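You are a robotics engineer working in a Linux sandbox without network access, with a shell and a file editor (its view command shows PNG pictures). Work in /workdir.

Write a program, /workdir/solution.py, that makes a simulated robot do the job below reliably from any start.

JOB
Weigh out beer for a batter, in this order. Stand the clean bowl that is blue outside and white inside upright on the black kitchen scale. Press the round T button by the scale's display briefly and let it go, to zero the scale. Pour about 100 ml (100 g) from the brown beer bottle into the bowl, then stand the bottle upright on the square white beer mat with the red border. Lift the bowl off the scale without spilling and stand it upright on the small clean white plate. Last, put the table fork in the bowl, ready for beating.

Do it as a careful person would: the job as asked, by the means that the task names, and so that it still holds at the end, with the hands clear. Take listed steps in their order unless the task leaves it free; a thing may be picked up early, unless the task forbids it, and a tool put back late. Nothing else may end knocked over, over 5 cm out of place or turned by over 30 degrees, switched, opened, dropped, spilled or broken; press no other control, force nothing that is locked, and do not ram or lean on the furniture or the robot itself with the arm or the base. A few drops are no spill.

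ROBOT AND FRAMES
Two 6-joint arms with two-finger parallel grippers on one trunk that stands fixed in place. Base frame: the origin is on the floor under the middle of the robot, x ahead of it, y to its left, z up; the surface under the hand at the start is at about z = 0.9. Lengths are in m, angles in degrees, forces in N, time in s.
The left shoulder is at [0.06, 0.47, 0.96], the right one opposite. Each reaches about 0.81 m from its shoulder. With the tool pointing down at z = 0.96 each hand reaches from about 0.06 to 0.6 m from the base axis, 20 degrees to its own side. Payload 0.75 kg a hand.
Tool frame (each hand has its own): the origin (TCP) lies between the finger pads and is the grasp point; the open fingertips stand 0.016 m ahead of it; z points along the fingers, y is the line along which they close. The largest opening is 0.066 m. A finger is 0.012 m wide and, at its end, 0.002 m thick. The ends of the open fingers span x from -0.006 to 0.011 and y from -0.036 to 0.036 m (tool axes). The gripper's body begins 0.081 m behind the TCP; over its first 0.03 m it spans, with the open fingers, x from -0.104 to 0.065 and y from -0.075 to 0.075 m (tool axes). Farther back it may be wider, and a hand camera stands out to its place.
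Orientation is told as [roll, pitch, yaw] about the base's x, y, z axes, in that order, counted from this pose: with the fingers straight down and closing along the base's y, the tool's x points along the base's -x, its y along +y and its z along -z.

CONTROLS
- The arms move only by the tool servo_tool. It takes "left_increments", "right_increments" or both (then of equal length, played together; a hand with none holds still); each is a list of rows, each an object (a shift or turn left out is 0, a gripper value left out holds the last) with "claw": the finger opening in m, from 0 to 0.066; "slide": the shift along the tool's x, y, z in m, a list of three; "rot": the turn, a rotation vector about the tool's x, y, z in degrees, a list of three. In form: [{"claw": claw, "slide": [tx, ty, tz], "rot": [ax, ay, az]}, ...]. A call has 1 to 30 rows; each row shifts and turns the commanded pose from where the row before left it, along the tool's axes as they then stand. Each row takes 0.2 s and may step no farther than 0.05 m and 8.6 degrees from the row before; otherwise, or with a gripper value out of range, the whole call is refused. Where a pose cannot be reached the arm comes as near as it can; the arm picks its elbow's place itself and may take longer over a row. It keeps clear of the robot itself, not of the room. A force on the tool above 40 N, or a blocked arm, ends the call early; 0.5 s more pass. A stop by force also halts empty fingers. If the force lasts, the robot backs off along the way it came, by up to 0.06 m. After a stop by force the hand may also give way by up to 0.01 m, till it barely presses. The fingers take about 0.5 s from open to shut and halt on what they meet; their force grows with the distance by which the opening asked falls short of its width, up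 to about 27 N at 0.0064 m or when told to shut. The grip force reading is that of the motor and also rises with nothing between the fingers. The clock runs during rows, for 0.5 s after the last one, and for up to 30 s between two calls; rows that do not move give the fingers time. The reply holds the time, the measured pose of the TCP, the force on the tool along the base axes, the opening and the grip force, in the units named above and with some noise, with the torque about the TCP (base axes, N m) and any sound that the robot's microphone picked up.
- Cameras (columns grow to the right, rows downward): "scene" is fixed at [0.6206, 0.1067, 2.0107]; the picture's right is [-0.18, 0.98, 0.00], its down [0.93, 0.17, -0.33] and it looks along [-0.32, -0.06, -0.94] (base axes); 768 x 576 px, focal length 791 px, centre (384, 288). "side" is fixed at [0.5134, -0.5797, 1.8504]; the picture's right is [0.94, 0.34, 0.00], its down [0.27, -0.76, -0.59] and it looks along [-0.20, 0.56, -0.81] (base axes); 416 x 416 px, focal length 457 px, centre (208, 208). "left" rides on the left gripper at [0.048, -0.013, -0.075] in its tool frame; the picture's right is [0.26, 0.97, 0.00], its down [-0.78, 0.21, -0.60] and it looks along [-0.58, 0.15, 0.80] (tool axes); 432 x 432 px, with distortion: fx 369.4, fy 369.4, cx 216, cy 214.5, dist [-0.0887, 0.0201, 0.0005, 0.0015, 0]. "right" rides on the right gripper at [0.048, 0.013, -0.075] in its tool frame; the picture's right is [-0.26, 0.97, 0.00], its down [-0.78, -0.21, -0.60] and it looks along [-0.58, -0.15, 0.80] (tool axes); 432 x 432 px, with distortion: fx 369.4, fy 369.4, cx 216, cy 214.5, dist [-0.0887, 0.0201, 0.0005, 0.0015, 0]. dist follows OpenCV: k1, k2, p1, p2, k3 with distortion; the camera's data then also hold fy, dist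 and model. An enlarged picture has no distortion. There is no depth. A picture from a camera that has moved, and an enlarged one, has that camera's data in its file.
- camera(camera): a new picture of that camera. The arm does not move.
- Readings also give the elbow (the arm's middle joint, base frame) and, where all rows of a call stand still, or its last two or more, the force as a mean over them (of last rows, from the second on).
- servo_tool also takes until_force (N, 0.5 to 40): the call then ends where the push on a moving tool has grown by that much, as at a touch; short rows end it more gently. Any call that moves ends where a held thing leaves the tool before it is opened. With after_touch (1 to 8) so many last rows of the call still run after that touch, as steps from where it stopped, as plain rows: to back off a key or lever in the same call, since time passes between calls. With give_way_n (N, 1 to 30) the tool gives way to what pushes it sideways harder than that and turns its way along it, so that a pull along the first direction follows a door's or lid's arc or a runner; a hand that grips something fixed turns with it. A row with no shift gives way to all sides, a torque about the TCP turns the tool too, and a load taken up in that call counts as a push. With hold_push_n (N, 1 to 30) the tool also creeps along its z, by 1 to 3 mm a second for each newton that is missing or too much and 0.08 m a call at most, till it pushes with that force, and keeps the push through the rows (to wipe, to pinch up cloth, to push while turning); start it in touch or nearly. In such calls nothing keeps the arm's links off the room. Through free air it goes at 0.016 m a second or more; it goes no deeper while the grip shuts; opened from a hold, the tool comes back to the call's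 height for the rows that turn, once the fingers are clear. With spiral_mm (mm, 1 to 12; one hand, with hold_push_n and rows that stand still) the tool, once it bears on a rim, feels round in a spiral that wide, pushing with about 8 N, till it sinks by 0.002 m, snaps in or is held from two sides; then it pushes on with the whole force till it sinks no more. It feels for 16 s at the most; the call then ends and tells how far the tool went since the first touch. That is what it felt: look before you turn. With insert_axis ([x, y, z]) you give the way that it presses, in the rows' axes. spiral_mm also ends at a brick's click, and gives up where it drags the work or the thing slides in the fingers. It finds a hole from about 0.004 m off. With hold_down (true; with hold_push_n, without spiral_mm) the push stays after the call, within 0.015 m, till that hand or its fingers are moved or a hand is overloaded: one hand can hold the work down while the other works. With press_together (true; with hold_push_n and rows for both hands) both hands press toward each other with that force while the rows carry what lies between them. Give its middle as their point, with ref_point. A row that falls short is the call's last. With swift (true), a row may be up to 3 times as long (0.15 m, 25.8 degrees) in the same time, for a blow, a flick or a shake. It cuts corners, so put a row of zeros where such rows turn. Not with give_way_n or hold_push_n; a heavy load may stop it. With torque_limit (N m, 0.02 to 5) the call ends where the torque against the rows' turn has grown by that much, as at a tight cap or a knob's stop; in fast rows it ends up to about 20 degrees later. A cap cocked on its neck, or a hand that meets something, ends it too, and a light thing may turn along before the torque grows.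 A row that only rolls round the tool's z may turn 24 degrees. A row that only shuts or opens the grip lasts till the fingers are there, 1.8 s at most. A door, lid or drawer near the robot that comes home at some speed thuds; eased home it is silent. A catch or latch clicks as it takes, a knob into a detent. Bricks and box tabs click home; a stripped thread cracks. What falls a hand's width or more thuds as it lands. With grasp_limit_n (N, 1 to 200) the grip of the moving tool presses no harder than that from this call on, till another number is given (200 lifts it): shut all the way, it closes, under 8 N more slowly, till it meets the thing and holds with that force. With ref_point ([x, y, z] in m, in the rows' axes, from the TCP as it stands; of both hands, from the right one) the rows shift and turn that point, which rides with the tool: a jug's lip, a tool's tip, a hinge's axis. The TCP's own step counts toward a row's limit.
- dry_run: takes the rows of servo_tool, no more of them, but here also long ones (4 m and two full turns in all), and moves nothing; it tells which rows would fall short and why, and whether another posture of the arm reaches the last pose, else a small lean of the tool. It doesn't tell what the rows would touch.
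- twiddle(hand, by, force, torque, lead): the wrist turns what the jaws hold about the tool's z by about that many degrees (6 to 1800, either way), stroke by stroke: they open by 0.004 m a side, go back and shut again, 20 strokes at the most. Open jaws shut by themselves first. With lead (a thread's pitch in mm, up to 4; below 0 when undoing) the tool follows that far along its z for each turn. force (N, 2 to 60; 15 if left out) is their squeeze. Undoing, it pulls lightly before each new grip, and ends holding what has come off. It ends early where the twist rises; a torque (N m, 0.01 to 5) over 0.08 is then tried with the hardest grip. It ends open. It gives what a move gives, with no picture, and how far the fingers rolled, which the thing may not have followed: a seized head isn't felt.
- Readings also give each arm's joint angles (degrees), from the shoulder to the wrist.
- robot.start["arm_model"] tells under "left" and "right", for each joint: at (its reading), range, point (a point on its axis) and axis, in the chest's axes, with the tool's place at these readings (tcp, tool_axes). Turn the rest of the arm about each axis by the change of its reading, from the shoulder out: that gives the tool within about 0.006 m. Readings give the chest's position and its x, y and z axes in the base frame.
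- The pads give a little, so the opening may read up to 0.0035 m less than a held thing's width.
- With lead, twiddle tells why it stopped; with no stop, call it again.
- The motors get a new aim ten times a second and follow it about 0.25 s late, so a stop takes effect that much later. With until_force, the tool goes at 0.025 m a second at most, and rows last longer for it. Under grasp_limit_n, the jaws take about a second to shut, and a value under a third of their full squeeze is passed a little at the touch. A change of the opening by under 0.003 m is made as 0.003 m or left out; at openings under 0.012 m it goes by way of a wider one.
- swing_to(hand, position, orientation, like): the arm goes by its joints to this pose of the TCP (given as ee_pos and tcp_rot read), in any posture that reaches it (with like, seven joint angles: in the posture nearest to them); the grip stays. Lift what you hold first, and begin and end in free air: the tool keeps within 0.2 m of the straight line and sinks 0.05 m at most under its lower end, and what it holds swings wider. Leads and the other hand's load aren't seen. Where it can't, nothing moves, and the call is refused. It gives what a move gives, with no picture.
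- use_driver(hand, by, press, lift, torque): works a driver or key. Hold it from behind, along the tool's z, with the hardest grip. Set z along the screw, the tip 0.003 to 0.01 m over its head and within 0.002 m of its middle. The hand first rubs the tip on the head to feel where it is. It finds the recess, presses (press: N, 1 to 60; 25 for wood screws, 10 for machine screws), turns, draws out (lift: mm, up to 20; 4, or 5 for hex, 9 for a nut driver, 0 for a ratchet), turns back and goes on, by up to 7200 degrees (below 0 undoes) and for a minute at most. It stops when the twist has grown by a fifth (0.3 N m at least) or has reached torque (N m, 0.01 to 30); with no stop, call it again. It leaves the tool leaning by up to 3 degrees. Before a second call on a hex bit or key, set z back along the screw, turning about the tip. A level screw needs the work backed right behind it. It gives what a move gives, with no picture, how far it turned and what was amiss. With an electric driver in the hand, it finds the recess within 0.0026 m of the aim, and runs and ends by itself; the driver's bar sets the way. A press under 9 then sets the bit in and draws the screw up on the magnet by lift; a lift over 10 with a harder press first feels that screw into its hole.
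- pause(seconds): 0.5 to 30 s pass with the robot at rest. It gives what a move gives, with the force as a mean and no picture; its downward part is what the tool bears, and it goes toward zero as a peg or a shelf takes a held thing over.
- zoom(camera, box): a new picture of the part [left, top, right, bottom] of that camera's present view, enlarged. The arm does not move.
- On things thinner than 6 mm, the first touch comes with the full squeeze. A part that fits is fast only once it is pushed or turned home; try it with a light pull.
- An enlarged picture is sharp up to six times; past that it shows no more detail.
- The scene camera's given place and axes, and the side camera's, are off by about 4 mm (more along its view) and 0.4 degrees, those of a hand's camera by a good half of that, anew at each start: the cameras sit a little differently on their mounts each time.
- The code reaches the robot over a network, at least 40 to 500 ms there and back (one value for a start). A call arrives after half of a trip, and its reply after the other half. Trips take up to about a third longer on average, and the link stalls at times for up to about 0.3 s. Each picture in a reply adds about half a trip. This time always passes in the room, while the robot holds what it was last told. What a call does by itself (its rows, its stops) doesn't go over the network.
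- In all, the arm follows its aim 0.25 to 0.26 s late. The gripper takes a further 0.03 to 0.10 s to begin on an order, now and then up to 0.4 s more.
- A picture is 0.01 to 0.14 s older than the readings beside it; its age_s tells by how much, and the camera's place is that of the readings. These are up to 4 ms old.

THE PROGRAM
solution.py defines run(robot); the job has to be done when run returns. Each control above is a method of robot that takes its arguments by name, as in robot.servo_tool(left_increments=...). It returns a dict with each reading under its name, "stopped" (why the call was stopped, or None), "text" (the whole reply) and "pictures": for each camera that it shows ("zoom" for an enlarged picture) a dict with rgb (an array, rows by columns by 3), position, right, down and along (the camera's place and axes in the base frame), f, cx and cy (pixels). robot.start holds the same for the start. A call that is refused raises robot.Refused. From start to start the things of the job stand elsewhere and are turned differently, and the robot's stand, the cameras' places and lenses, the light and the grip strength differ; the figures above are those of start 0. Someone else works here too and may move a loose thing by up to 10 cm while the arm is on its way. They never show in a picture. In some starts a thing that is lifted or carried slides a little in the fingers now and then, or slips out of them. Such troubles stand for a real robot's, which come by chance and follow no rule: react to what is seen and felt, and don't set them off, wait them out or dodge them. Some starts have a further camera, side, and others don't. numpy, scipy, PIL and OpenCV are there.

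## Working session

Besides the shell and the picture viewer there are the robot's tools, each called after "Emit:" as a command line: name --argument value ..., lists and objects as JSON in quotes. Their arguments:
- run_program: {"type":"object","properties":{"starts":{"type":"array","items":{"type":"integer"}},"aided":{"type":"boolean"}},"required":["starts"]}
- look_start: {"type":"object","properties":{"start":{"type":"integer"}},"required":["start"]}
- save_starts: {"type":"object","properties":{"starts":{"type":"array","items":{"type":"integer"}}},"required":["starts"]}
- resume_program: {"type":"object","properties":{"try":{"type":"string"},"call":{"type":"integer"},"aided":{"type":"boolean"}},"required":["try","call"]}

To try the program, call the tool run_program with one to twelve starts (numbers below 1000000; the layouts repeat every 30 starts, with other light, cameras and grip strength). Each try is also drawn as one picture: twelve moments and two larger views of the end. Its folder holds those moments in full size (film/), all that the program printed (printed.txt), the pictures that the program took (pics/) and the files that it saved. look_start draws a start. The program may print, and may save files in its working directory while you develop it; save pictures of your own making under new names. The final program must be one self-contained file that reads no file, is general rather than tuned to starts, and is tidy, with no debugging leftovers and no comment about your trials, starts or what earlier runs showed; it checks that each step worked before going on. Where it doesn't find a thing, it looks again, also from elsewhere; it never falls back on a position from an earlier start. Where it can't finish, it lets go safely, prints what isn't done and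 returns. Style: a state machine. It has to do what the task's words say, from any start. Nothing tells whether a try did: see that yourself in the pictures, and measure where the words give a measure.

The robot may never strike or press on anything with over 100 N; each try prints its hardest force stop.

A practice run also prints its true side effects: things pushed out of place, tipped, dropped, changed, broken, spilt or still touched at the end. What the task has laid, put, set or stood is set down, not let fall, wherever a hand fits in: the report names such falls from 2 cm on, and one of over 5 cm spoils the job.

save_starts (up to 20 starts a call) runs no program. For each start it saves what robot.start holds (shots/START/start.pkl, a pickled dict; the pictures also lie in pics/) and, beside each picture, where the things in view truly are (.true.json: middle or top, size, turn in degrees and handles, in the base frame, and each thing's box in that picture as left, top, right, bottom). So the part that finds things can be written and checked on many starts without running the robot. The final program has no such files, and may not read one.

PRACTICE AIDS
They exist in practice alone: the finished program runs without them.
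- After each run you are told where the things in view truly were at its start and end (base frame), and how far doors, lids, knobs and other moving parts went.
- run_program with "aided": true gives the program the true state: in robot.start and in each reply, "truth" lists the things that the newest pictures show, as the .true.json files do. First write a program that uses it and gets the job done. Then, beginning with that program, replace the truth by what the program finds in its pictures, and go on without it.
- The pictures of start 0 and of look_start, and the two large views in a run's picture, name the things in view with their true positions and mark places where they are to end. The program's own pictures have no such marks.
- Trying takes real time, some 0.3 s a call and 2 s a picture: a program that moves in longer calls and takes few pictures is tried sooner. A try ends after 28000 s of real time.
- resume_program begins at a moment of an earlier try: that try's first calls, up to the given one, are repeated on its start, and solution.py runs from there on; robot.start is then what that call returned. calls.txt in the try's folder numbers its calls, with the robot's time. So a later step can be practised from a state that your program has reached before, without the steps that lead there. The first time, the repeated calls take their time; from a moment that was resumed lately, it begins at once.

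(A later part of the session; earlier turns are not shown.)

```bash
cd /workdir; ls; wc -l src/*; cat dev/build.sh; cat dev/ed.py
```

```text
dev
pics
runs
shots
solution.py
src
start0
view
   189 src/p1_base.py
   190 src/p2_arm.py
   250 src/p3_things.py
   307 src/p4_world.py
    45 src/p5_display.py
    61 src/p5b_fork.py
   143 src/p6_eyes.py
   321 src/p7_plan.py
   236 src/p8_moves.py
   362 src/p9_job.py
  2104 total
#!/bin/bash
cd /workdir; cat src/p*.py > solution.py
if [ $# -gt 0 ]; then cat dev/shim.py dev/e_job.py >> solution.py; for f in "$@"; do [ "$f" != log ] && cat dev/$f >> solution.py; done; fi
python3 -m py_compile solution.py && rm -rf __pycache__; wc -l solution.py
def sub(path,*pairs):
    path='/workdir/src/'+path.replace('.py','')+'.py' if '/' not in path else path
    s=open(path).read()
    for a,b in pairs:
        assert s.count(a)==1,(path,a,s.count(a))
        s=s.replace(a,b)
    open(path,'w').write(s)
def cut(path,start,end,new):
    path='/workdir/src/'+path.replace('.py','')+'.py' if '/' not in path else path
    s=open(path).read(); assert s.count(start)==1,(start,s.count(start)); a=s.index(start); b=s.index(end,a+1) if end else len(s)
    open(path,'w').write(s[:a]+new+s[b:])
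```

```bash
cd /workdir; cat src/p1_base.py src/p2_arm.py
```

```text
"""Weigh out beer for a batter: bowl on the scale, tare, pour, bottle on the mat, bowl on the plate, fork in."""
import copy
from itertools import product

import cv2
import numpy as np
from scipy.ndimage import map_coordinates
from scipy.spatial.transform import Rotation

# ---------------------------------------------------------------- geometry

DEG = np.pi / 180
UP = np.array([0.0, 0.0, 1.0])
TOOL_DOWN = np.diag([-1.0, 1.0, -1.0])


def rot_axis(angle, axis):
    """Rotation matrices about a coordinate axis, for any array of angles."""
    angle = np.asarray(angle, float)
    i, j = (axis + 1) % 3, (axis + 2) % 3
    out = np.zeros(angle.shape + (3, 3))
    out[..., axis, axis] = 1
    out[..., i, i] = out[..., j, j] = np.cos(angle)
    out[..., j, i] = np.sin(angle)
    out[..., i, j] = -np.sin(angle)
    return out


def rot_x(angle):
    return rot_axis(angle, 0)


def rot_y(angle):
    return rot_axis(angle, 1)


def rot_z(angle):
    return rot_axis(angle, 2)


def rot_exp(vector):
    return Rotation.from_rotvec(np.reshape(vector, (-1, 3))).as_matrix().reshape(np.shape(vector) + (3,))


def rot_log(matrix):
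    return Rotation.from_matrix(np.reshape(matrix, (-1, 3, 3))).as_rotvec().reshape(np.shape(matrix)[:-1])


def turned(matrix, vector):
    return (matrix @ np.asarray(vector, float)[..., None])[..., 0]


def placed(pose, points):
    """Points given in a pose's own axes, for any array of poses."""
    return points @ np.swapaxes(pose[0], -1, -2) + pose[1][..., None, :]


def compose(first, second):
    return first[0] @ second[0], first[1] + turned(first[0], second[1])


def invert(pose):
    back = np.swapaxes(pose[0], -1, -2)
    return back, -turned(back, pose[1])


def heading(angle):
    angle = np.asarray(angle, float)
    return np.stack([np.cos(angle), np.sin(angle), np.zeros_like(angle)], -1)


def bearing(vector):
    return np.arctan2(vector[..., 1], vector[..., 0])


def norm(vector):
    return np.linalg.norm(vector, axis=-1)


def unit(vector):
    vector = np.asarray(vector, float)
    return vector / (norm(vector)[..., None] + 1e-12)


def at_height(point, z):
    return np.array([point[0], point[1], z])


def grid(*axes):
    return np.stack(np.meshgrid(*axes, indexing="ij"), -1).reshape(-1, len(axes))


def between(start, end, share):
    """Poses on the straight way between two poses."""
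    share = np.asarray(share, float)[:, None]
    return start[0] @ rot_exp(share * rot_log(start[0].T @ end[0])), start[1] + (end[1] - start[1]) * share


def smooth(t):
    t = np.clip(t, 0, 1)
    return t * t * (3 - 2 * t)


def eased(count):
    return smooth(np.arange(1, count + 1) / count)


# ---------------------------------------------------------------- arm kinematics

UPPER_ARM = np.array([0.06, 0.0, 0.3])
FOREARM = 0.3
WRIST_TO_TCP = 0.2
JOINT_LOW = np.array([-175, -104, 2, -175, -105, -175]) * DEG
JOINT_HIGH = np.array([175, 70, 178, 175, 126, 175]) * DEG
REAL_JOINTS = [0, 1, 3, 4, 5, 6]
OPEN = 0.066
FINGERTIP = np.array([0.0025, 0.0, 0.016])
FINGER_BALLS, HAND_BALLS = 8, 21


def chain(shoulder, q):
    """Tool axes, TCP, elbow and wrist for any array of joint angles."""
    waist = rot_z(q[..., 0])
    elbow = shoulder + waist @ rot_y(q[..., 1]) @ UPPER_ARM
    fore = waist @ rot_y(q[..., 1] + q[..., 2])
    wrist = elbow + fore[..., 2] * FOREARM
    rot = fore @ rot_z(q[..., 3]) @ rot_y(q[..., 4]) @ rot_z(q[..., 5])
    return rot, wrist + rot[..., 2] * WRIST_TO_TCP, elbow, wrist


def solve_joints(shoulder, rot, pos):
    """Joint angles with the elbow up and the wrist bent forward, for any array of poses; NaN where out of reach."""
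    reach = pos - rot[..., 2] * WRIST_TO_TCP - shoulder
    span, upper = norm(reach), norm(UPPER_ARM)
    waist = np.arctan2(reach[..., 1], reach[..., 0])
    lean = np.arctan2(norm(reach[..., :2]), reach[..., 2])
    with np.errstate(invalid="ignore"):
        lift = lean - np.arccos((upper ** 2 + span ** 2 - FOREARM ** 2) / (2 * upper * span))
        fore = lean + np.arccos((FOREARM ** 2 + span ** 2 - upper ** 2) / (2 * FOREARM * span))
    lift = lift - np.arctan2(UPPER_ARM[0], UPPER_ARM[2])
    rest = np.swapaxes(rot_z(waist) @ rot_y(fore), -1, -2) @ rot
    return np.stack([waist, lift, fore - lift, np.arctan2(rest[..., 1, 2], rest[..., 0, 2]),
                     np.arccos(np.clip(rest[..., 2, 2], -1, 1)), np.arctan2(rest[..., 2, 1], -rest[..., 2, 0])], -1)


def hand_balls(opening):
    """The hand as balls in tool axes (x, y, z, radius), the fingers first."""
    fingers = [(x, side * (opening / 2 + out), z, radius) for side in (-1, 1) for x, out, z, radius in (
        (0.002, 0.001, 0.009, 0.007), (0.0, 0.003, -0.008, 0.009), (-0.002, 0.006, -0.027, 0.013),
        (-0.004, 0.009, -0.052, 0.02))]
    rail = [(x, y, -0.097, 0.022) for x in (-0.018, 0.018) for y in (-0.058, -0.02, 0.02, 0.058)]
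    return np.array(fingers + rail + [(0.046, 0, -0.088, 0.028), (-0.045, 0, -0.115, 0.028), (-0.082, 0, -0.103, 0.03),
                                      (0, 0, -0.135, 0.042), (0, 0, -0.17, 0.04)])


def arm_balls(shoulder, q, opening):
    """Centres and radii of the balls that make up hand, forearm and upper arm, for any array of joint angles."""
    rot, pos, elbow, wrist = chain(shoulder, q)
    hand, share = hand_balls(opening), np.linspace(0, 1, 6)[:, None]
    fore = wrist[..., None, :] + share * (elbow - wrist)[..., None, :]
    upper = elbow[..., None, :] + share[1:] * (shoulder - elbow)[..., None, :]
    return (np.concatenate([placed((rot, pos), hand[:, :3]), fore, upper], -2),
            np.r_[hand[:, 3], 0.042, 0.036, 0.04, 0.036, 0.036, 0.05, 0.05, 0.045, 0.045, 0.06, 0.075])


def finger_corners(opening, side):
    """Corners of a block round one finger, in tool axes."""
    return np.array([(x, side * (opening / 2 + y), z) for z, xs, ys in (
        (0.018, (-0.008, 0.013), (-0.002, 0.005)), (-0.045, (-0.034, 0.016), (-0.002, 0.024))) for x in xs for y in ys])


def heft(q, mass):
    """What the shoulder bears, in kg m, from the arm's own weight and a held mass."""
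    rot, pos, elbow, wrist = chain(np.zeros(3), q)
    return ((0.85 * elbow + 0.46 * wrist + 0.96 * (pos - 0.09 * rot[..., 2]) + mass * pos) * heading(q[..., 0])).sum(-1)


def strain(q):
    """Cost of a path of postures (last two axes: step, joint); infinite if the arm cannot follow it."""
    with np.errstate(invalid="ignore"):
        margin = np.minimum(q - JOINT_LOW, JOINT_HIGH - q).min((-1, -2)) / DEG
        bent = q[..., 4].min(-1) / DEG
        elbow = q[..., 2].min(-1) / DEG
        jump = np.abs(np.diff(q, axis=-2)).max((-1, -2), initial=0) / DEG
        cost = (np.maximum(25 - margin, 0) / 12) ** 2 + (np.maximum(32 - bent, 0) / 10) ** 2 \
            + (np.maximum(60 - elbow, 0) / 16) ** 2
        return np.where((margin > 5) & (bent > 6) & (elbow > 27) & (jump < 60), cost, np.inf)


# ---------------------------------------------------------------- arm control

NUDGE = 1e-5
NUDGES = np.vstack([np.zeros(6), NUDGE * np.eye(6)])
# How far the joints give: for each metre of lever, for each kilogram at that lever, and before they overcome friction.
OWN_SAG = np.array([0, 2.7, 1.35, 2.5, 3.0, 0]) * DEG
LOAD_SAG = np.array([0, 3.0, 1.1, 7.0, 5.0, 0]) * DEG
DRAG = np.array([0.15, 0.16, 0.22, 0.18, 0.22, 0.27]) * DEG
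DRAG_UNDER_WEIGHT = np.array([0, 1.75, 0.58, 0, 0, 0]) * DEG
SLACK = 0.06 * DEG


class Trouble(Exception):
    """A step did not go as planned."""


class Arm:
    """One arm, moved along true joint paths.

    The motors' readings differ from the true angles by offsets that the world model estimates. The soft joints rest
    behind their command, which therefore leads by a share for weight, one for friction and a trim that is learnt.
    """

    def __init__(self, link, world, name):
        self.link, self.world, self.name = link, world, name
        model = link.robot.start["arm_model"][name]
        self.shoulder = np.add(model["point"][1], link.readings["chest position"])
        self.side = np.sign(self.shoulder[1])
        mirror = np.sign(model["axis"][0][2])
        self.signs = np.array([mirror, 1, 1, mirror, 1, mirror])
        self.burden = 0.0
        self.rebase(self.read_joints(), lost=True)

    def rebase(self, aim, lost):
        """The robot has set its command anew."""
        self.aim, self.target, self.lost_aim = aim, self.read_joints(), lost
        self.senses, self.trim = np.zeros(6), np.zeros(6)

    def reading(self, key):
        return self.link.readings[f"{self.name}_{key}"]

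    def read_pose(self):
        rot = Rotation.from_euler("xyz", self.reading("tcp_rot"), degrees=True).as_matrix() @ TOOL_DOWN
        return rot, np.array(self.reading("ee_pos"), float)

    def read_joints(self):
        """The joint readings, refined with the finer reading of the tool's pose."""
        q = np.array(self.reading("joint angles"), float)[REAL_JOINTS] * self.signs * DEG
        rot, pos = self.read_pose()
        rots, places = self.forward(q + NUDGES)
        miss = np.hstack([pos - places, 0.3 * rot_log(rot @ np.swapaxes(rots, 1, 2))])
        slope = (miss[0] - miss[1:]).T / NUDGE
        return q + np.linalg.solve(slope.T @ slope + 0.002 * np.eye(6), slope.T @ miss[0])

    def forward(self, q):
        return chain(self.shoulder, q)[:2]

    def inverse(self, rot, pos):
        return solve_joints(self.shoulder, rot, pos)

    def offsets(self):
        return self.world.value(self.name + " joints")

    def joints(self):
        return self.read_joints() + self.offsets()

    def pose(self):
        return self.forward(self.joints())

    def wanted(self):
        return self.target + self.offsets()

    def goal(self):
        return self.forward(self.wanted())

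    def width(self):
        return self.reading("width")

    def lead(self, q, senses, burden):
        """How far the command has to run ahead of a posture, with the joints going these ways and this mass held."""
        rots, places = self.forward(q + NUDGES)
        heights = np.array([places[:, 2] - 0.1 * rots[:, 2, 2], places[:, 2]])
        hand, load = (heights[:, 1:] - heights[:, :1]) / NUDGE
        return OWN_SAG * hand + LOAD_SAG * burden * load + senses * (DRAG + DRAG_UNDER_WEIGHT * np.abs(hand))

    def rows(self, aims):
        rot, pos = self.forward(np.vstack([self.aim, aims]))
        back = np.swapaxes(rot[:-1], 1, 2)
        return turned(back, np.diff(pos, axis=0)), rot_log(back @ rot[1:]) / DEG

    def command(self, aims, claw=None, **options):
        """Play commanded joint angles, a row each if that is not too long. Returns why it ended early, or None."""
        slides, turns = self.rows(aims)
        counts = np.ceil(np.maximum(norm(slides) / 0.048, norm(turns) / 8.3) + 1e-9).astype(int)
        aims = np.vstack([np.linspace(first, last, count + 1)[1:]
                          for first, last, count in zip([self.aim, *aims], aims, counts)])
        for first in range(0, len(aims), 30):
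            part = aims[first:first + 30]
            rows = [{"slide": slide.tolist(), "rot": turn.tolist()} for slide, turn in zip(*self.rows(part))]
            if claw is not None:
                rows[0]["claw"] = float(claw)
            reply = self.link.call("servo_tool", **{self.name + "_increments": rows}, **options)
            self.aim = part[-1]
            why = reply["stopped"] or next((reply[key] for key in reply if "out of reach" in key), None)
            if why:
                self.rebase(self.read_joints(), lost=True)
                return why
        return None

    def follow(self, path, burden=None, trim=None, **options):
        """Follow true joint angles, and change over to another held mass or trim on the way."""
        if not np.isfinite(path).all():
            raise Trouble(f"the {self.name} arm cannot reach there")
        aims, shares = [], np.diff(np.r_[0, eased(len(path))])
        more_burden = 0 if burden is None else burden - self.burden
        more_trim = 0 if trim is None else trim - self.trim
        for target, share in zip(path - self.offsets(), shares):
            self.senses = np.clip(self.senses + np.clip((target - self.target) / SLACK, -1, 1), -1, 1)
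            self.target = target
            self.burden, self.trim = self.burden + share * more_burden, self.trim + share * more_trim
            aims.append(target + self.lead(target, self.senses, self.burden) + self.trim)
        return self.command(np.array(aims), **options)

    def line(self, rot, pos, pace=0.04, turn=7.0, least=1):
        """Joint path of a straight move that starts and ends softly; pace and turn are the most for one row."""
        start = self.goal()
        count = 1.5 * max(norm(pos - start[1]) / pace, norm(rot_log(start[0].T @ rot)) / DEG / turn)
        return self.inverse(*between(start, (rot, pos), eased(max(int(np.ceil(count)), least))))

    def move(self, rot, pos, pace=0.04, turn=7.0, least=2, **options):
        return self.follow(self.line(rot, pos, pace, turn, least), **options)

    def shift(self, step, **options):
        rot, pos = self.goal()
        return self.move(rot, pos + step, **options)

    def settle(self, tolerance=0.002, tries=3, weights=np.eye(3)):
        """Trim the command until the tool rests where it is wanted; weights says which directions count."""
        for _ in range(tries):
            (rot, pos), (goal_rot, goal_pos) = self.pose(), self.goal()
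            if norm(weights @ (goal_pos - pos)) < tolerance and norm(rot_log(goal_rot @ rot.T)) < 6 * tolerance:
                return
            miss = np.clip(self.wanted() - self.joints(), -5 * DEG, 5 * DEG)
            turning = (miss * self.senses < 0) & (np.abs(miss) > SLACK)
            self.senses = np.where(turning, 0.7 * np.sign(miss), self.senses)
            self.follow(np.tile(self.wanted(), (2 + int(norm(goal_pos - pos) / 0.008), 1)), trim=self.trim + miss)

    def relax(self):
        """Command the posture in which the arm is, without a load, so that it does not jump when it lets go."""
        self.target, self.burden, self.senses, self.trim = self.read_joints(), 0.0, np.zeros(6), np.zeros(6)
        aim = self.target + self.lead(self.target, 0, 0)
        return self.command(self.aim + eased(2)[:, None] * (aim - self.aim))

    def grip(self, opening, rows=1, **options):
        return self.command(np.tile(self.aim, (rows, 1)), claw=opening, **options)

    def swing(self, q):
        """Go by the joints to these true angles, with an empty hand."""
        target = q - self.offsets()
        aim = target + self.lead(target, np.sign(target - self.target) * (np.abs(target - self.target) > DEG), 0)
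        rot, pos = self.forward(aim)
        angles = Rotation.from_matrix(rot @ TOOL_DOWN).as_euler("xyz", degrees=True)
        reply = self.link.call("swing_to", hand=self.name, position=pos.tolist(), orientation=angles.tolist(),
                               like=np.insert(aim * self.signs / DEG, 2, 0.0).tolist())
        if reply["stopped"] or np.abs(self.read_joints() - aim).max() > 25 * DEG:
            self.rebase(self.read_joints(), lost=True)
            raise Trouble(f"the {self.name} arm did not get where it was sent")
        self.rebase(aim, lost=False)


class Link:
    """The robot with its newest readings."""

    def __init__(self, robot):
        self.robot = robot
        self.readings = robot.start

    def call(self, control, **arguments):
        reply = getattr(self.robot, control)(**arguments)
        if "left_ee_pos" in reply:
            self.readings = reply
        return reply

    def wait(self, seconds):
        self.call("pause", seconds=seconds)

    def now(self):
        return self.readings["time_s"]
```

```bash
cd /workdir; cat src/p9_job.py
```

```text
# ---------------------------------------------------------------- the job

MOST_TRIES = 6


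class Job:
    """A state machine: each state does one step and checks it; the next state follows from what holds by then."""

    def __init__(self, robot):
        self.link, self.world = Link(robot), World()
        self.world.arms.update({name: Arm(self.link, self.world, name) for name in ("left", "right")})
        self.eyes, self.planner = Eyes(self.link, self.world), Planner(self.world)
        self.hands = Hands(self.link, self.world, self.eyes, self.planner)
        self.bowl, self.scale, self.bottle = Bowl(), Scale(), Bottle()
        self.mat, self.plate, self.fork = Mat(), Plate(), Fork()
        self.pourer = Pourer(self.hands, self.bottle, self.bowl, self.scale)
        self.surveyed = self.calibrated = self.zeroed = self.poured = self.fork_in = self.inspected = False
        self.presses = 0

    def next_state(self):
        if not self.surveyed:
            return self.survey
        if not self.calibrated:
            return self.calibrate
        if not self.poured:
            if not self.stands(self.bowl, self.scale):
                return self.bowl_to_scale
            return self.pour if self.zeroed else self.zero_scale
        if not self.stands(self.bottle, self.mat):
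            return self.bottle_to_mat
        if not self.stands(self.bowl, self.plate):
            return self.bowl_to_plate
        if not self.fork_in:
            return self.fork_to_bowl
        return None if self.inspected else self.inspect

    def run(self):
        tries = {}
        while state := self.next_state():
            name = state.__name__.replace("_", " ")
            tries[name] = tries.get(name, 0) + 1
            if tries[name] > MOST_TRIES:
                self.give_up()
                break
            print(f"{self.link.now():6.1f} s  {name}")
            try:
                state()
            except (Trouble, self.link.robot.Refused) as trouble:
                print(f"{self.link.now():6.1f} s  trouble: {trouble}")
                self.attempt(self.recover)
        self.report()

    def attempt(self, action, *arguments):
        try:
            action(*arguments)
        except (Trouble, self.link.robot.Refused) as trouble:
            print(f"{self.link.now():6.1f} s  trouble: {trouble}")

    def stands(self, thing, base):
        if thing.holder or thing not in self.world.things or base not in self.world.things:
            return False
        return norm((self.world.place(thing) - self.world.place(base, base.seat))[:2]) < base.seat_margin

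    def rim(self):
        return self.world.place(self.bowl, self.bowl.height * UP)

    def require(self, *things):
        for thing in things:
            if not thing.holder and self.eyes.confirm(thing) is False:
                raise Trouble(f"the {thing.name} is not where it was")

    # ---- finding the things

    def survey(self):
        for arm in self.hands.arms:
            if not self.world.things:
                arm.swing(self.hands.rest(arm))
            elif not self.world.load_of(arm):
                self.hands.park(arm)
        wanted = [self.plate, self.scale, self.mat, self.bowl, self.bottle]
        for camera in self.eyes.fixed:
            missing = [thing for thing in wanted if thing not in self.world.things]
            whole = missing and self.eyes.take(camera)
            for thing in missing:
                self.eyes.scan(camera, thing, whole)
        for thing in wanted:
            if thing not in self.world.things:
                self.search_by_hand(thing)
        self.planner.back = max(self.world.place(self.scale)[0] + 0.125, self.world.place(self.bottle)[0] + 0.05)
        self.surveyed = True

    def search_by_hand(self, thing):
        for y in (0.15, -0.15, 0.38, -0.38):
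            arm = self.world.arms["left" if y > 0 else "right"]
            if not self.world.load_of(arm):
                self.hands.watch(arm, np.array([0.42, y, COUNTER]), (0.42, 0.48))
                view = self.eyes.take(arm.name)
                self.world.update(view)
                found = self.eyes.scan(arm.name, thing, view)
                self.hands.park(arm)
                if found:
                    return
        raise Trouble(f"the {thing.name} is nowhere to be seen")

    def calibrate(self):
        """Look at known things from several sides with each hand, to learn where the hands truly are."""
        world = self.world
        sights = world.place(self.scale, self.scale.display), world.place(self.plate), world.place(self.mat), self.rim()
        far_right, right, left, far_left = sorted(sights, key=lambda sight: sight[1])
        for name, points in (("right", (far_right, (far_right + right) / 2, right)),
                             ("left", (left, (left + far_left) / 2, (left + right) / 2))):
            arm, good = world.arms[name], 0
            self.hands.park(world.other(arm))
            for point, (yaw, lean) in zip(points, ((0, -0.1), (1.1, 0.3), (-1.1, -0.3))):
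                self.hands.watch(arm, point, (0.33, 0.28, 0.38), wish=(yaw * arm.side, lean))
                good += bool(world.update(self.eyes.take(name)))
            if good < 2:
                raise Trouble(f"the {name} hand's camera does not see the things")
        self.calibrated = True

    # ---- the steps

    def bowl_to_scale(self):
        if self.bottle.holder:
            self.hands.stand(self.bottle)
        self.zeroed = self.pourer.begun
        self.carry_bowl(self.scale)

    def bowl_to_plate(self):
        self.carry_bowl(self.plate)

    def carry_bowl(self, base):
        """Stand the bowl on a base or, if neither arm reaches both places, on the counter in between."""
        hands, world, bowl = self.hands, self.world, self.bowl
        relay = None
        if not bowl.holder:
            self.require(bowl, base)
            spot = world.place(base, base.seat)
            plan = self.planner.bowl_grasp(bowl, world.place(bowl), spot, hands.parked)
            if not plan:
                relay = self.planner.relay_spot(bowl, spot, hands.parked)
                plan = self.planner.bowl_grasp(bowl, world.place(bowl), relay, hands.parked)
            arm, (rot, pos), first, last = plan
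            hands.park(world.other(arm))
            hands.travel(arm, [arm.inverse(rot, world.place(bowl) + pos + rot @ bowl.standoffs[0])], OPEN)
            sight = world.place(base, base.display) if base is self.scale else spot
            hands.stand_by(arm, sight, np.linspace(first, last, 4), invert((rot, pos)), bowl)
            hands.take(arm, bowl, lambda: (rot, world.place(bowl) + pos),
                       lambda: self.eyes.spots(arm.name, bowl) or self.eyes.confirm(bowl))
        arm = bowl.holder
        if relay is None:
            hands.stand(bowl, base)
        else:
            bowl.last_stand = relay
            hands.stand(bowl)
        hands.park(arm)
        self.require(bowl, base)

    def read_scale(self, arm, avoid=None):
        """Bring this hand's camera to where it can read the display, and read it."""
        for skip in (0, 10, 40):
            display = self.world.place(self.scale, self.scale.display)
            self.hands.watch(arm, display, (0.22, 0.27, 0.33), skip, avoid=avoid)
            grams = self.eyes.grams(arm.name, self.scale)
            if grams is not None:
                return grams
        raise Trouble("the display cannot be read")

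    def zero_scale(self):
        arm, rot, posture = self.planner.press_options(self.scale, self.hands.parked)
        if not self.world.load_of(self.world.other(arm)):
            self.hands.park(self.world.other(arm))
        if self.read_scale(arm) < 100 and not self.presses:
            raise Trouble("the scale does not feel the bowl")
        self.hands.travel(arm, [posture])
        arm.settle()
        self.require(self.scale)
        press = self.world.place(self.scale, self.scale.button) - rot @ FINGERTIP
        self.hands.check(arm, arm.move(rot, press + 0.009 * UP, pace=0.02, claw=0))
        arm.settle(0.001, 4)
        depth = 0.01 + 0.004 * min(self.presses, 3)
        heights = np.r_[np.linspace(0.004, -depth, 4), -depth, 0, 0.015, 0.035, 0.06, 0.08, 0.09]
        self.presses += 1
        stroke = arm.inverse(np.tile(rot, (len(heights), 1, 1)), press + heights[:, None] * UP)
        self.hands.check(arm, arm.follow(stroke))
        if self.read_scale(arm) > 1:
            raise Trouble("the display does not show zero")
        self.zeroed = True
        self.hands.park(arm)

    def take_bottle(self, rim):
        world, bottle = self.world, self.bottle
        self.require(bottle)
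        arm, (rot, pos), posture = self.planner.bottle_grasp(bottle, rim, world.place(self.mat, self.mat.seat),
                                                             self.hands.parked)
        self.hands.park(self.world.other(arm))
        self.hands.travel(arm, [posture], OPEN)
        self.hands.take(arm, bottle, lambda: (rot, world.place(bottle) + pos),
                        lambda: self.eyes.spots(arm.name, bottle))

    def pour(self):
        hands, bottle, pourer = self.hands, self.bottle, self.pourer
        if not bottle.holder:
            self.require(self.bowl)
            self.take_bottle(self.rim())
        arm, rim = bottle.holder, self.rim()
        grip = self.world.in_hand(bottle)
        ways, postures, cost = self.planner.pour_options(arm, bottle, grip, rim, hands.parked[arm.name])
        order = ranked(cost + distance_cost(postures[:, 0], arm.wanted()))
        chosen = order[hands.travel(arm, postures[order, 0])]
        shown = self.read_scale(self.world.other(arm), swept(*self.planner.balls_now(arm, postures[chosen])))
        if shown > 3 and not pourer.begun:
            self.zeroed = False
            raise Trouble("the display does not show zero")
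        pourer.grams = shown
        self.require(self.bowl)
        if hands.has_slid(bottle):
            hands.stand(bottle)
            raise Trouble("the bottle has slid in the fingers")
        if not self.stands(self.bowl, self.scale) or norm(self.rim() - rim) > 0.01:
            raise Trouble("the bowl is not where it was")
        if not pourer.finished():
            pourer.pour(ways[chosen])
        self.poured = pourer.finished()

    def bottle_to_mat(self):
        hands, bottle = self.hands, self.bottle
        if not bottle.holder:
            self.take_bottle(None)
        arm = bottle.holder
        self.require(self.mat)
        spot, grip = self.world.place(self.mat, self.mat.seat), self.world.in_hand(bottle)
        postures, cost = self.planner.stand_options(arm, bottle, grip, spot, hands.parked[arm.name])
        cost = cost + distance_cost(postures[:, 2], arm.wanted())
        if not np.isfinite(cost.min()):
            hands.stand(bottle)
            return
        hands.stand_by(arm, spot, np.linspace(arm.wanted(), postures[cost.argmin(), 0], 4), grip, bottle)
        self.eyes.measure_held(bottle)
        hands.stand(bottle, self.mat)
        self.eyes.spots(arm.name, bottle)
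        hands.park(arm)
        self.require(bottle, self.mat)

    def fork_to_bowl(self):
        hands, world, fork = self.hands, self.world, self.fork
        if not fork.holder:
            for arm in hands.arms:
                hands.park(arm)
            if fork.fallen and self.fork_is_in():
                return
            self.find_fork()
            arm, grasp, posture = self.planner.fork_grasp(fork, self.bowl, hands.parked)
            hands.travel(arm, [posture], OPEN)
            hands.take(arm, fork, lambda: compose(world.pose(fork), grasp),
                       lambda: self.eyes.spots_fork(arm.name, fork))
        arm = fork.holder
        self.require(self.bowl)
        grip, foot = world.in_hand(fork), world.place(self.bowl)
        ways, q, cost = self.planner.lay_options(arm, fork, grip, self.bowl)
        order = ranked(cost + distance_cost(q[:, 2], arm.wanted()))
        way = ways[order[hands.travel(arm, q[order, 2])]]
        self.require(self.bowl)
        if norm(world.place(self.bowl) - foot) > 0.012:
            raise Trouble("the bowl is not where it was")
        rot, pos = compose(fork.lying_in_bowl(way), invert(grip))
        hands.check(arm, arm.move(rot, pos + world.place(self.bowl) + 0.012 * UP, pace=0.02))
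        arm.settle(0.002)
        hands.check(arm, arm.move(rot, pos + world.place(self.bowl), least=3))
        hands.let_go(arm, fork.opening)
        fork.holder, fork.fallen = None, True
        hands.back_off(arm)
        hands.park(arm)
        if not self.fork_is_in():
            raise Trouble("the fork is not to be seen in the bowl")

    def fork_is_in(self):
        self.require(self.bowl)
        self.fork_in = any(self.eyes.fork_is_in(camera, self.fork, self.bowl) for camera in self.eyes.fixed)
        if not self.fork_in:
            arm = self.world.arms["right"]
            self.hands.watch(arm, self.rim(), (0.3, 0.26, 0.35))
            self.fork_in = self.eyes.fork_is_in(arm.name, self.fork, self.bowl)
            self.hands.park(arm)
        return self.fork_in

    def find_fork(self):
        """Look along the counter, first round where the fork last was or round the bowl; then with the hands."""
        world, fork = self.world, self.fork
        first = world.place(fork if fork in world.things else self.bowl)[1]
        centres = sorted(grid([self.planner.back - 0.2], np.arange(-0.5, 0.51, 0.2), [COUNTER]),
                         key=lambda centre: abs(centre[1] - first))
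        if any(self.eyes.scan_for_fork(camera, fork, centre) for camera in self.eyes.fixed for centre in centres):
            return
        for centre in centres:
            arm = world.arms["left" if centre[1] > 0 else "right"]
            self.hands.park(world.other(arm))
            for wish in ((0, 0), (1.2, 0)):
                self.hands.watch(arm, centre, (0.27, 0.23, 0.31), wish=wish)
                if self.eyes.spots_fork(arm.name, fork, centre):
                    return
        raise Trouble("the fork is nowhere to be seen")

    def inspect(self):
        for arm in self.hands.arms:
            self.hands.park(arm)
        self.require(self.bowl, self.plate, self.bottle, self.mat)
        self.inspected = True

    # ---- when a step fails

    def recover(self):
        """Let go of what is not held well, get the free hands out of the way and look for everything anew."""
        world, hands = self.world, self.hands
        for arm in hands.arms:
            load = world.load_of(arm)
            if load and load.is_held(arm.width()):
                if arm.lost_aim:
                    self.attempt(hands.stand, load)
                continue
            if load is self.fork:
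                load.holder, load.fallen = None, True
            elif load:
                spot = world.place(load)
                world.put(load, at_height(spot, world.support(load, spot[:2])), world.value(load.name)[5], 0.01)
            hands.let_go(arm, OPEN)
            if arm.pose()[1][2] < COUNTER + 0.16:
                self.attempt(hands.back_off, arm)
        for thing in list(world.things):
            if thing.has_edges and not thing.holder:
                self.eyes.confirm(thing)
        for arm in hands.arms:
            if not world.load_of(arm):
                hands.park(arm)
        for thing in list(world.things):
            if thing.has_edges and not thing.holder and self.eyes.confirm(thing) is False:
                world.things.remove(thing)
                self.surveyed = False

    def give_up(self):
        for arm in self.hands.arms:
            load = self.world.load_of(arm)
            if load:
                self.attempt(self.hands.stand, load)
        for arm in self.hands.arms:
            if not self.world.load_of(arm):
                self.attempt(self.hands.park, arm)

    def report(self):
        grams = self.pourer.grams
        steps = {"bowl on the scale and scale zeroed": self.zeroed,
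                 f"about {TARGET_GRAMS} g of beer poured": abs(grams - TARGET_GRAMS) <= 10,
                 "bottle on the mat": self.stands(self.bottle, self.mat),
                 "bowl on the plate": self.stands(self.bowl, self.plate),
                 "fork in the bowl": self.fork_in,
                 "last look": self.inspected}
        missing = "; ".join(step for step, done in steps.items() if not done)
        print(f"Not done: {missing}." if missing else "Done.", f"The scale showed {grams} g of beer.")


def run(robot):
    Job(robot).run()
```

```bash
cd /workdir; cat src/p8_moves.py
```

```text
# ---------------------------------------------------------------- handling

class Hands:
    """Both arms at work: going places, watching, taking things up and setting them down."""

    def __init__(self, link, world, eyes, planner):
        self.link, self.world, self.eyes, self.planner = link, world, eyes, planner
        self.arms = list(world.arms.values())
        self.parked = {world.other(arm).name: planner.balls(arm, self.rest(arm), OPEN) for arm in self.arms}

    def rest(self, arm):
        """Out to the side, where the arm hides nothing."""
        place = at_height(arm.shoulder + (0.14, 0.25 * arm.side, 0), COUNTER + 0.3)
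        return arm.inverse(rot_z(60 * DEG * arm.side) @ TOOL_DOWN, place)

    def check(self, arm, why=None):
        """Stop the step if a move was cut short or the load is gone."""
        load = self.world.load_of(arm)
        if load and not load.is_held(arm.width()):
            raise Trouble(f"the {load.name} is no longer in the hand")
        if why:
            raise Trouble(f"the {arm.name} arm stopped: {why}")

    def travel(self, arm, goals, claw=None):
        """Go to the first of these postures to which there is a clear way. Returns its number."""
        load = self.world.load_of(arm)
        if arm.lost_aim and not load:
            arm.swing(arm.joints())
        searches = (self.planner.route, 8), (self.planner.detour, 1)
        for margin, (find_way, count) in product((0.024, 0.014, 0.0), searches):
            for number, goal in enumerate(goals[:count]):
                path = find_way(arm, arm.wanted(), goal, margin)
                if path is not None:
                    self.check(arm, arm.follow(path, claw=claw, trim=arm.trim * bool(load)))
                    return number
        raise Trouble(f"no clear way for the {arm.name} arm")

    def park(self, arm):
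        if np.abs(arm.wanted() - self.rest(arm)).max() > 10 * DEG:
            self.travel(arm, [self.rest(arm)], OPEN)

    def watch(self, arm, point, distances, skip=0, **options):
        """Turn this hand's camera to a point."""
        postures = self.planner.viewpoints(arm, self.eyes.mounts[arm.name], point, distances, **options)
        self.travel(arm, postures[skip::3], OPEN)

    def stand_by(self, arm, point, way, grip, load):
        """Let the free arm watch a point from beside the way of the working arm, or else keep out of that way."""
        helper = self.world.other(arm)
        if self.world.load_of(helper):
            return
        centres, radii = self.planner.balls(arm, way, OPEN, grip, load)
        centres = np.vstack([centres, centres + (HOVER + 0.02) * UP])
        try:
            self.watch(helper, point, (0.3, 0.38, 0.48), avoid=swept(centres, radii + 0.015))
        except Trouble:
            self.park(helper)

    def take(self, arm, thing, grasp, look):
        """Close in on a thing, looking at it from each standoff; grip and lift it. grasp() gives the tool's pose."""
        def go(offset, **options):
            rot, pos = grasp()
            if norm(pos + rot @ offset - arm.goal()[1]) > 0.001:
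                self.check(arm, arm.move(rot, pos + rot @ offset, **options))

        for standoff in thing.standoffs:
            go(standoff, pace=0.025)
            arm.settle(0.003)
            rot, pos = grasp()
            if not look() or norm(grasp()[1] - pos) > 0.015 or norm(rot_log(grasp()[0] @ rot.T)) > 10 * DEG:
                raise Trouble(f"the {thing.name} is not where it was")
        go(-thing.run_in * UP, pace=0.025)
        arm.settle(0.0015)
        go(np.zeros(3), pace=0.012, claw=thing.opening)
        arm.settle(0.002, 2)
        self.check(arm, arm.grip(0))
        if not thing.is_held(arm.width()) or thing.felt_height(arm.width()) > thing.grip_height + 0.025:
            raise Trouble(f"the fingers missed the {thing.name}")
        rot, pos = grasp()
        across = unit(at_height(rot[:, 1], 0))
        self.world.attach(thing, arm, across * (across @ (arm.pose()[1] - pos)))
        self.lift(thing)

    def lift(self, thing):
        """Lift a gripped thing, drawn nearer first if it is too heavy so far out. Put it back if it comes badly."""
        arm = thing.holder
        step = self.planner.draw_in(arm, thing)
        if step.any():
            thing.last_stand = thing.last_stand + step
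            self.check(arm, arm.shift(step + 0.003 * UP, pace=0.012, burden=thing.mass))
        self.check(arm, arm.shift(HOVER * UP, pace=0.016, burden=thing.mass))
        if arm.goal()[1][2] - arm.pose()[1][2] > 0.6 * HOVER:
            self.planner.most_heft -= 0.06
            self.set_down(thing, thing.last_stand)
            raise Trouble(f"the {thing.name} is too heavy at that reach")
        arm.settle(0.004, 2)
        self.check(arm)
        if thing.has_edges and self.has_slid(thing):
            self.set_down(thing, thing.last_stand)
            raise Trouble(f"the {thing.name} has slid in the fingers")

    def has_slid(self, thing):
        """Whether a held thing should be gripped anew; after two new grips, only if it is about to fall."""
        self.eyes.measure_held(thing)
        sunk = self.world.grip_height(thing) - thing.grip_height
        slid = thing.has_tipped() or sunk > (0.012 if thing.regrips < 2 else 0.02)
        thing.regrips += slid
        return slid

    def stand(self, thing, base=None):
        """Carry a held thing to its base, or back to where it stood, and set it down."""
        arm, world = thing.holder, self.world

        def seat():
            return world.place(base, base.seat) if base else thing.last_stand

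        for _ in range(4):
            spot = seat()
            q, cost = self.planner.stand_options(arm, thing, world.in_hand(thing), spot)
            self.travel(arm, q[ranked(cost + distance_cost(q[:, 2], arm.wanted())), 2])
            arm.settle(0.004, 2)
            if base and self.eyes.confirm(base) is False:
                raise Trouble(f"the {base.name} is not where it was")
            if norm(seat() - spot) < 0.012:
                self.eyes.measure_held(thing)
                return self.set_down(thing, seat())
        raise Trouble(f"the {base.name} does not stay in its place")

    def set_down(self, thing, seat):
        """Lower a held thing onto a seat just below it, let go and back off."""
        arm, world = thing.holder, self.world
        rot, above = arm.goal()
        foot = above + rot @ world.in_hand(thing)[1]
        pos = at_height(above + seat - foot, seat[2] + world.grip_height(thing))
        if above[2] > pos[2] + 0.025:
            self.check(arm, arm.move(rot, pos + 0.018 * UP, pace=0.015))
            arm.settle(0.003, 2, np.diag([1, 1, 0.2]))
            self.check(arm)
        self.check(arm, arm.move(rot, pos - 0.004 * UP, least=9, burden=0))
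        landed = world.place(thing)
        arm.relax()
        self.let_go(arm, thing.opening)
        world.put(thing, at_height(landed, seat[2]))
        self.back_off(arm)

    def let_go(self, arm, opening):
        arm.grip(opening, rows=2)
        if arm.width() < opening - 0.006:
            arm.grip(opening, rows=4)

    def back_off(self, arm):
        self.check(arm, arm.shift(-BACK_OFF * arm.goal()[0][:, 2], pace=0.018))


# ---------------------------------------------------------------- pouring

TARGET_GRAMS = 100
MOST_TILT = 104


class Pourer:
    """Tilts the held bottle over the bowl, led by the scale's display, which the other hand's camera reads."""

    def __init__(self, hands, bottle, bowl, scale):
        self.hands, self.link, self.world, self.eyes = hands, hands.link, hands.world, hands.eyes
        self.bottle, self.bowl, self.scale = bottle, bowl, scale
        self.arm = self.grip = self.rim = self.way = None
        self.grams, self.tilt = 0, 0.0
        self.begun = self.emptied = False

    def finished(self):
        return self.grams >= TARGET_GRAMS - 5 or self.emptied

    def present_rim(self):
        return self.world.place(self.bowl, self.bowl.height * UP)

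    def poses(self, tilts):
        return self.hands.planner.pour_poses(self.arm, self.grip, self.rim, *self.way, np.array(tilts, float))

    def read(self, refit):
        return self.eyes.grams(self.world.other(self.arm).name, self.scale, refit)

    def tilt_through(self, tilts):
        self.tilt = tilts[-1]
        self.hands.check(self.arm, self.arm.follow(self.arm.inverse(*self.poses(tilts)), burden=self.bottle.mass))
        if self.tilt and self.bottle.felt_height(self.arm.width()):
            raise Trouble("the bottle has slid in the fingers")

    def watch_bowl(self):
        self.eyes.confirm(self.bowl)
        if norm(self.present_rim() - self.rim) > 0.015:
            raise Trouble("the bowl is not where it was")

    def pour(self, way):
        """Pour up to the target, and bring the bottle upright again whatever happens."""
        self.arm, self.way, self.tilt = self.bottle.holder, way, 0.0
        self.grip, self.rim = self.world.in_hand(self.bottle), self.present_rim()
        rot, pos = self.poses([0])
        self.hands.check(self.arm, self.arm.move(rot[0], pos[0]))
        try:
            self.tilt_through(50 * eased(16))
            self.begun = True
            for _ in range(3):
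                if not self.finished():
                    self.dose()
        finally:
            self.bottle.mass, self.bowl.mass = Bottle.mass - self.grams / 1000, Bowl.mass + self.grams / 1000
            if self.bottle.is_held(self.arm.width()):
                self.tilt_through(self.tilt * (1 - eased(4 + int(self.tilt / 4))))

    def dose(self):
        """Tilt on in steps that are sized by the display, and cut the stream off as it nears the target."""
        step, then, blind = 0.0, self.link.now() - 1, 0
        for count in range(80):
            shown = self.read(refit=False)
            if shown is None or not -6 < shown - self.grams < 120:
                blind += 1
                if blind > 1:
                    raise Trouble("the display cannot be read")
                continue
            rate = max(shown - self.grams, 0) / (self.link.now() - then)
            self.grams, then, blind = max(shown, self.grams), self.link.now(), 0
            self.emptied = self.tilt >= MOST_TILT
            if shown + rate >= TARGET_GRAMS - 1 or self.emptied:
                break
            if shown == 0 and count % 4 == 2:
                self.watch_bowl()
            per_degree = np.interp(self.tilt, (60, 75, 82), (5, 13, 20))
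            room = TARGET_GRAMS + 3 - shown - 2.2 * rate - 0.7 * step * per_degree * (shown > 0)
            step = np.clip(0.7 * room / per_degree, 0, np.interp(self.tilt, (68, 78), (3, 1.25)))
            self.tilt_through([self.tilt + step])
        self.tilt_through(self.tilt - np.array([5, 9, 10]))
        self.link.wait(1.5)
        self.grams = self.read(refit=True) or self.grams
```

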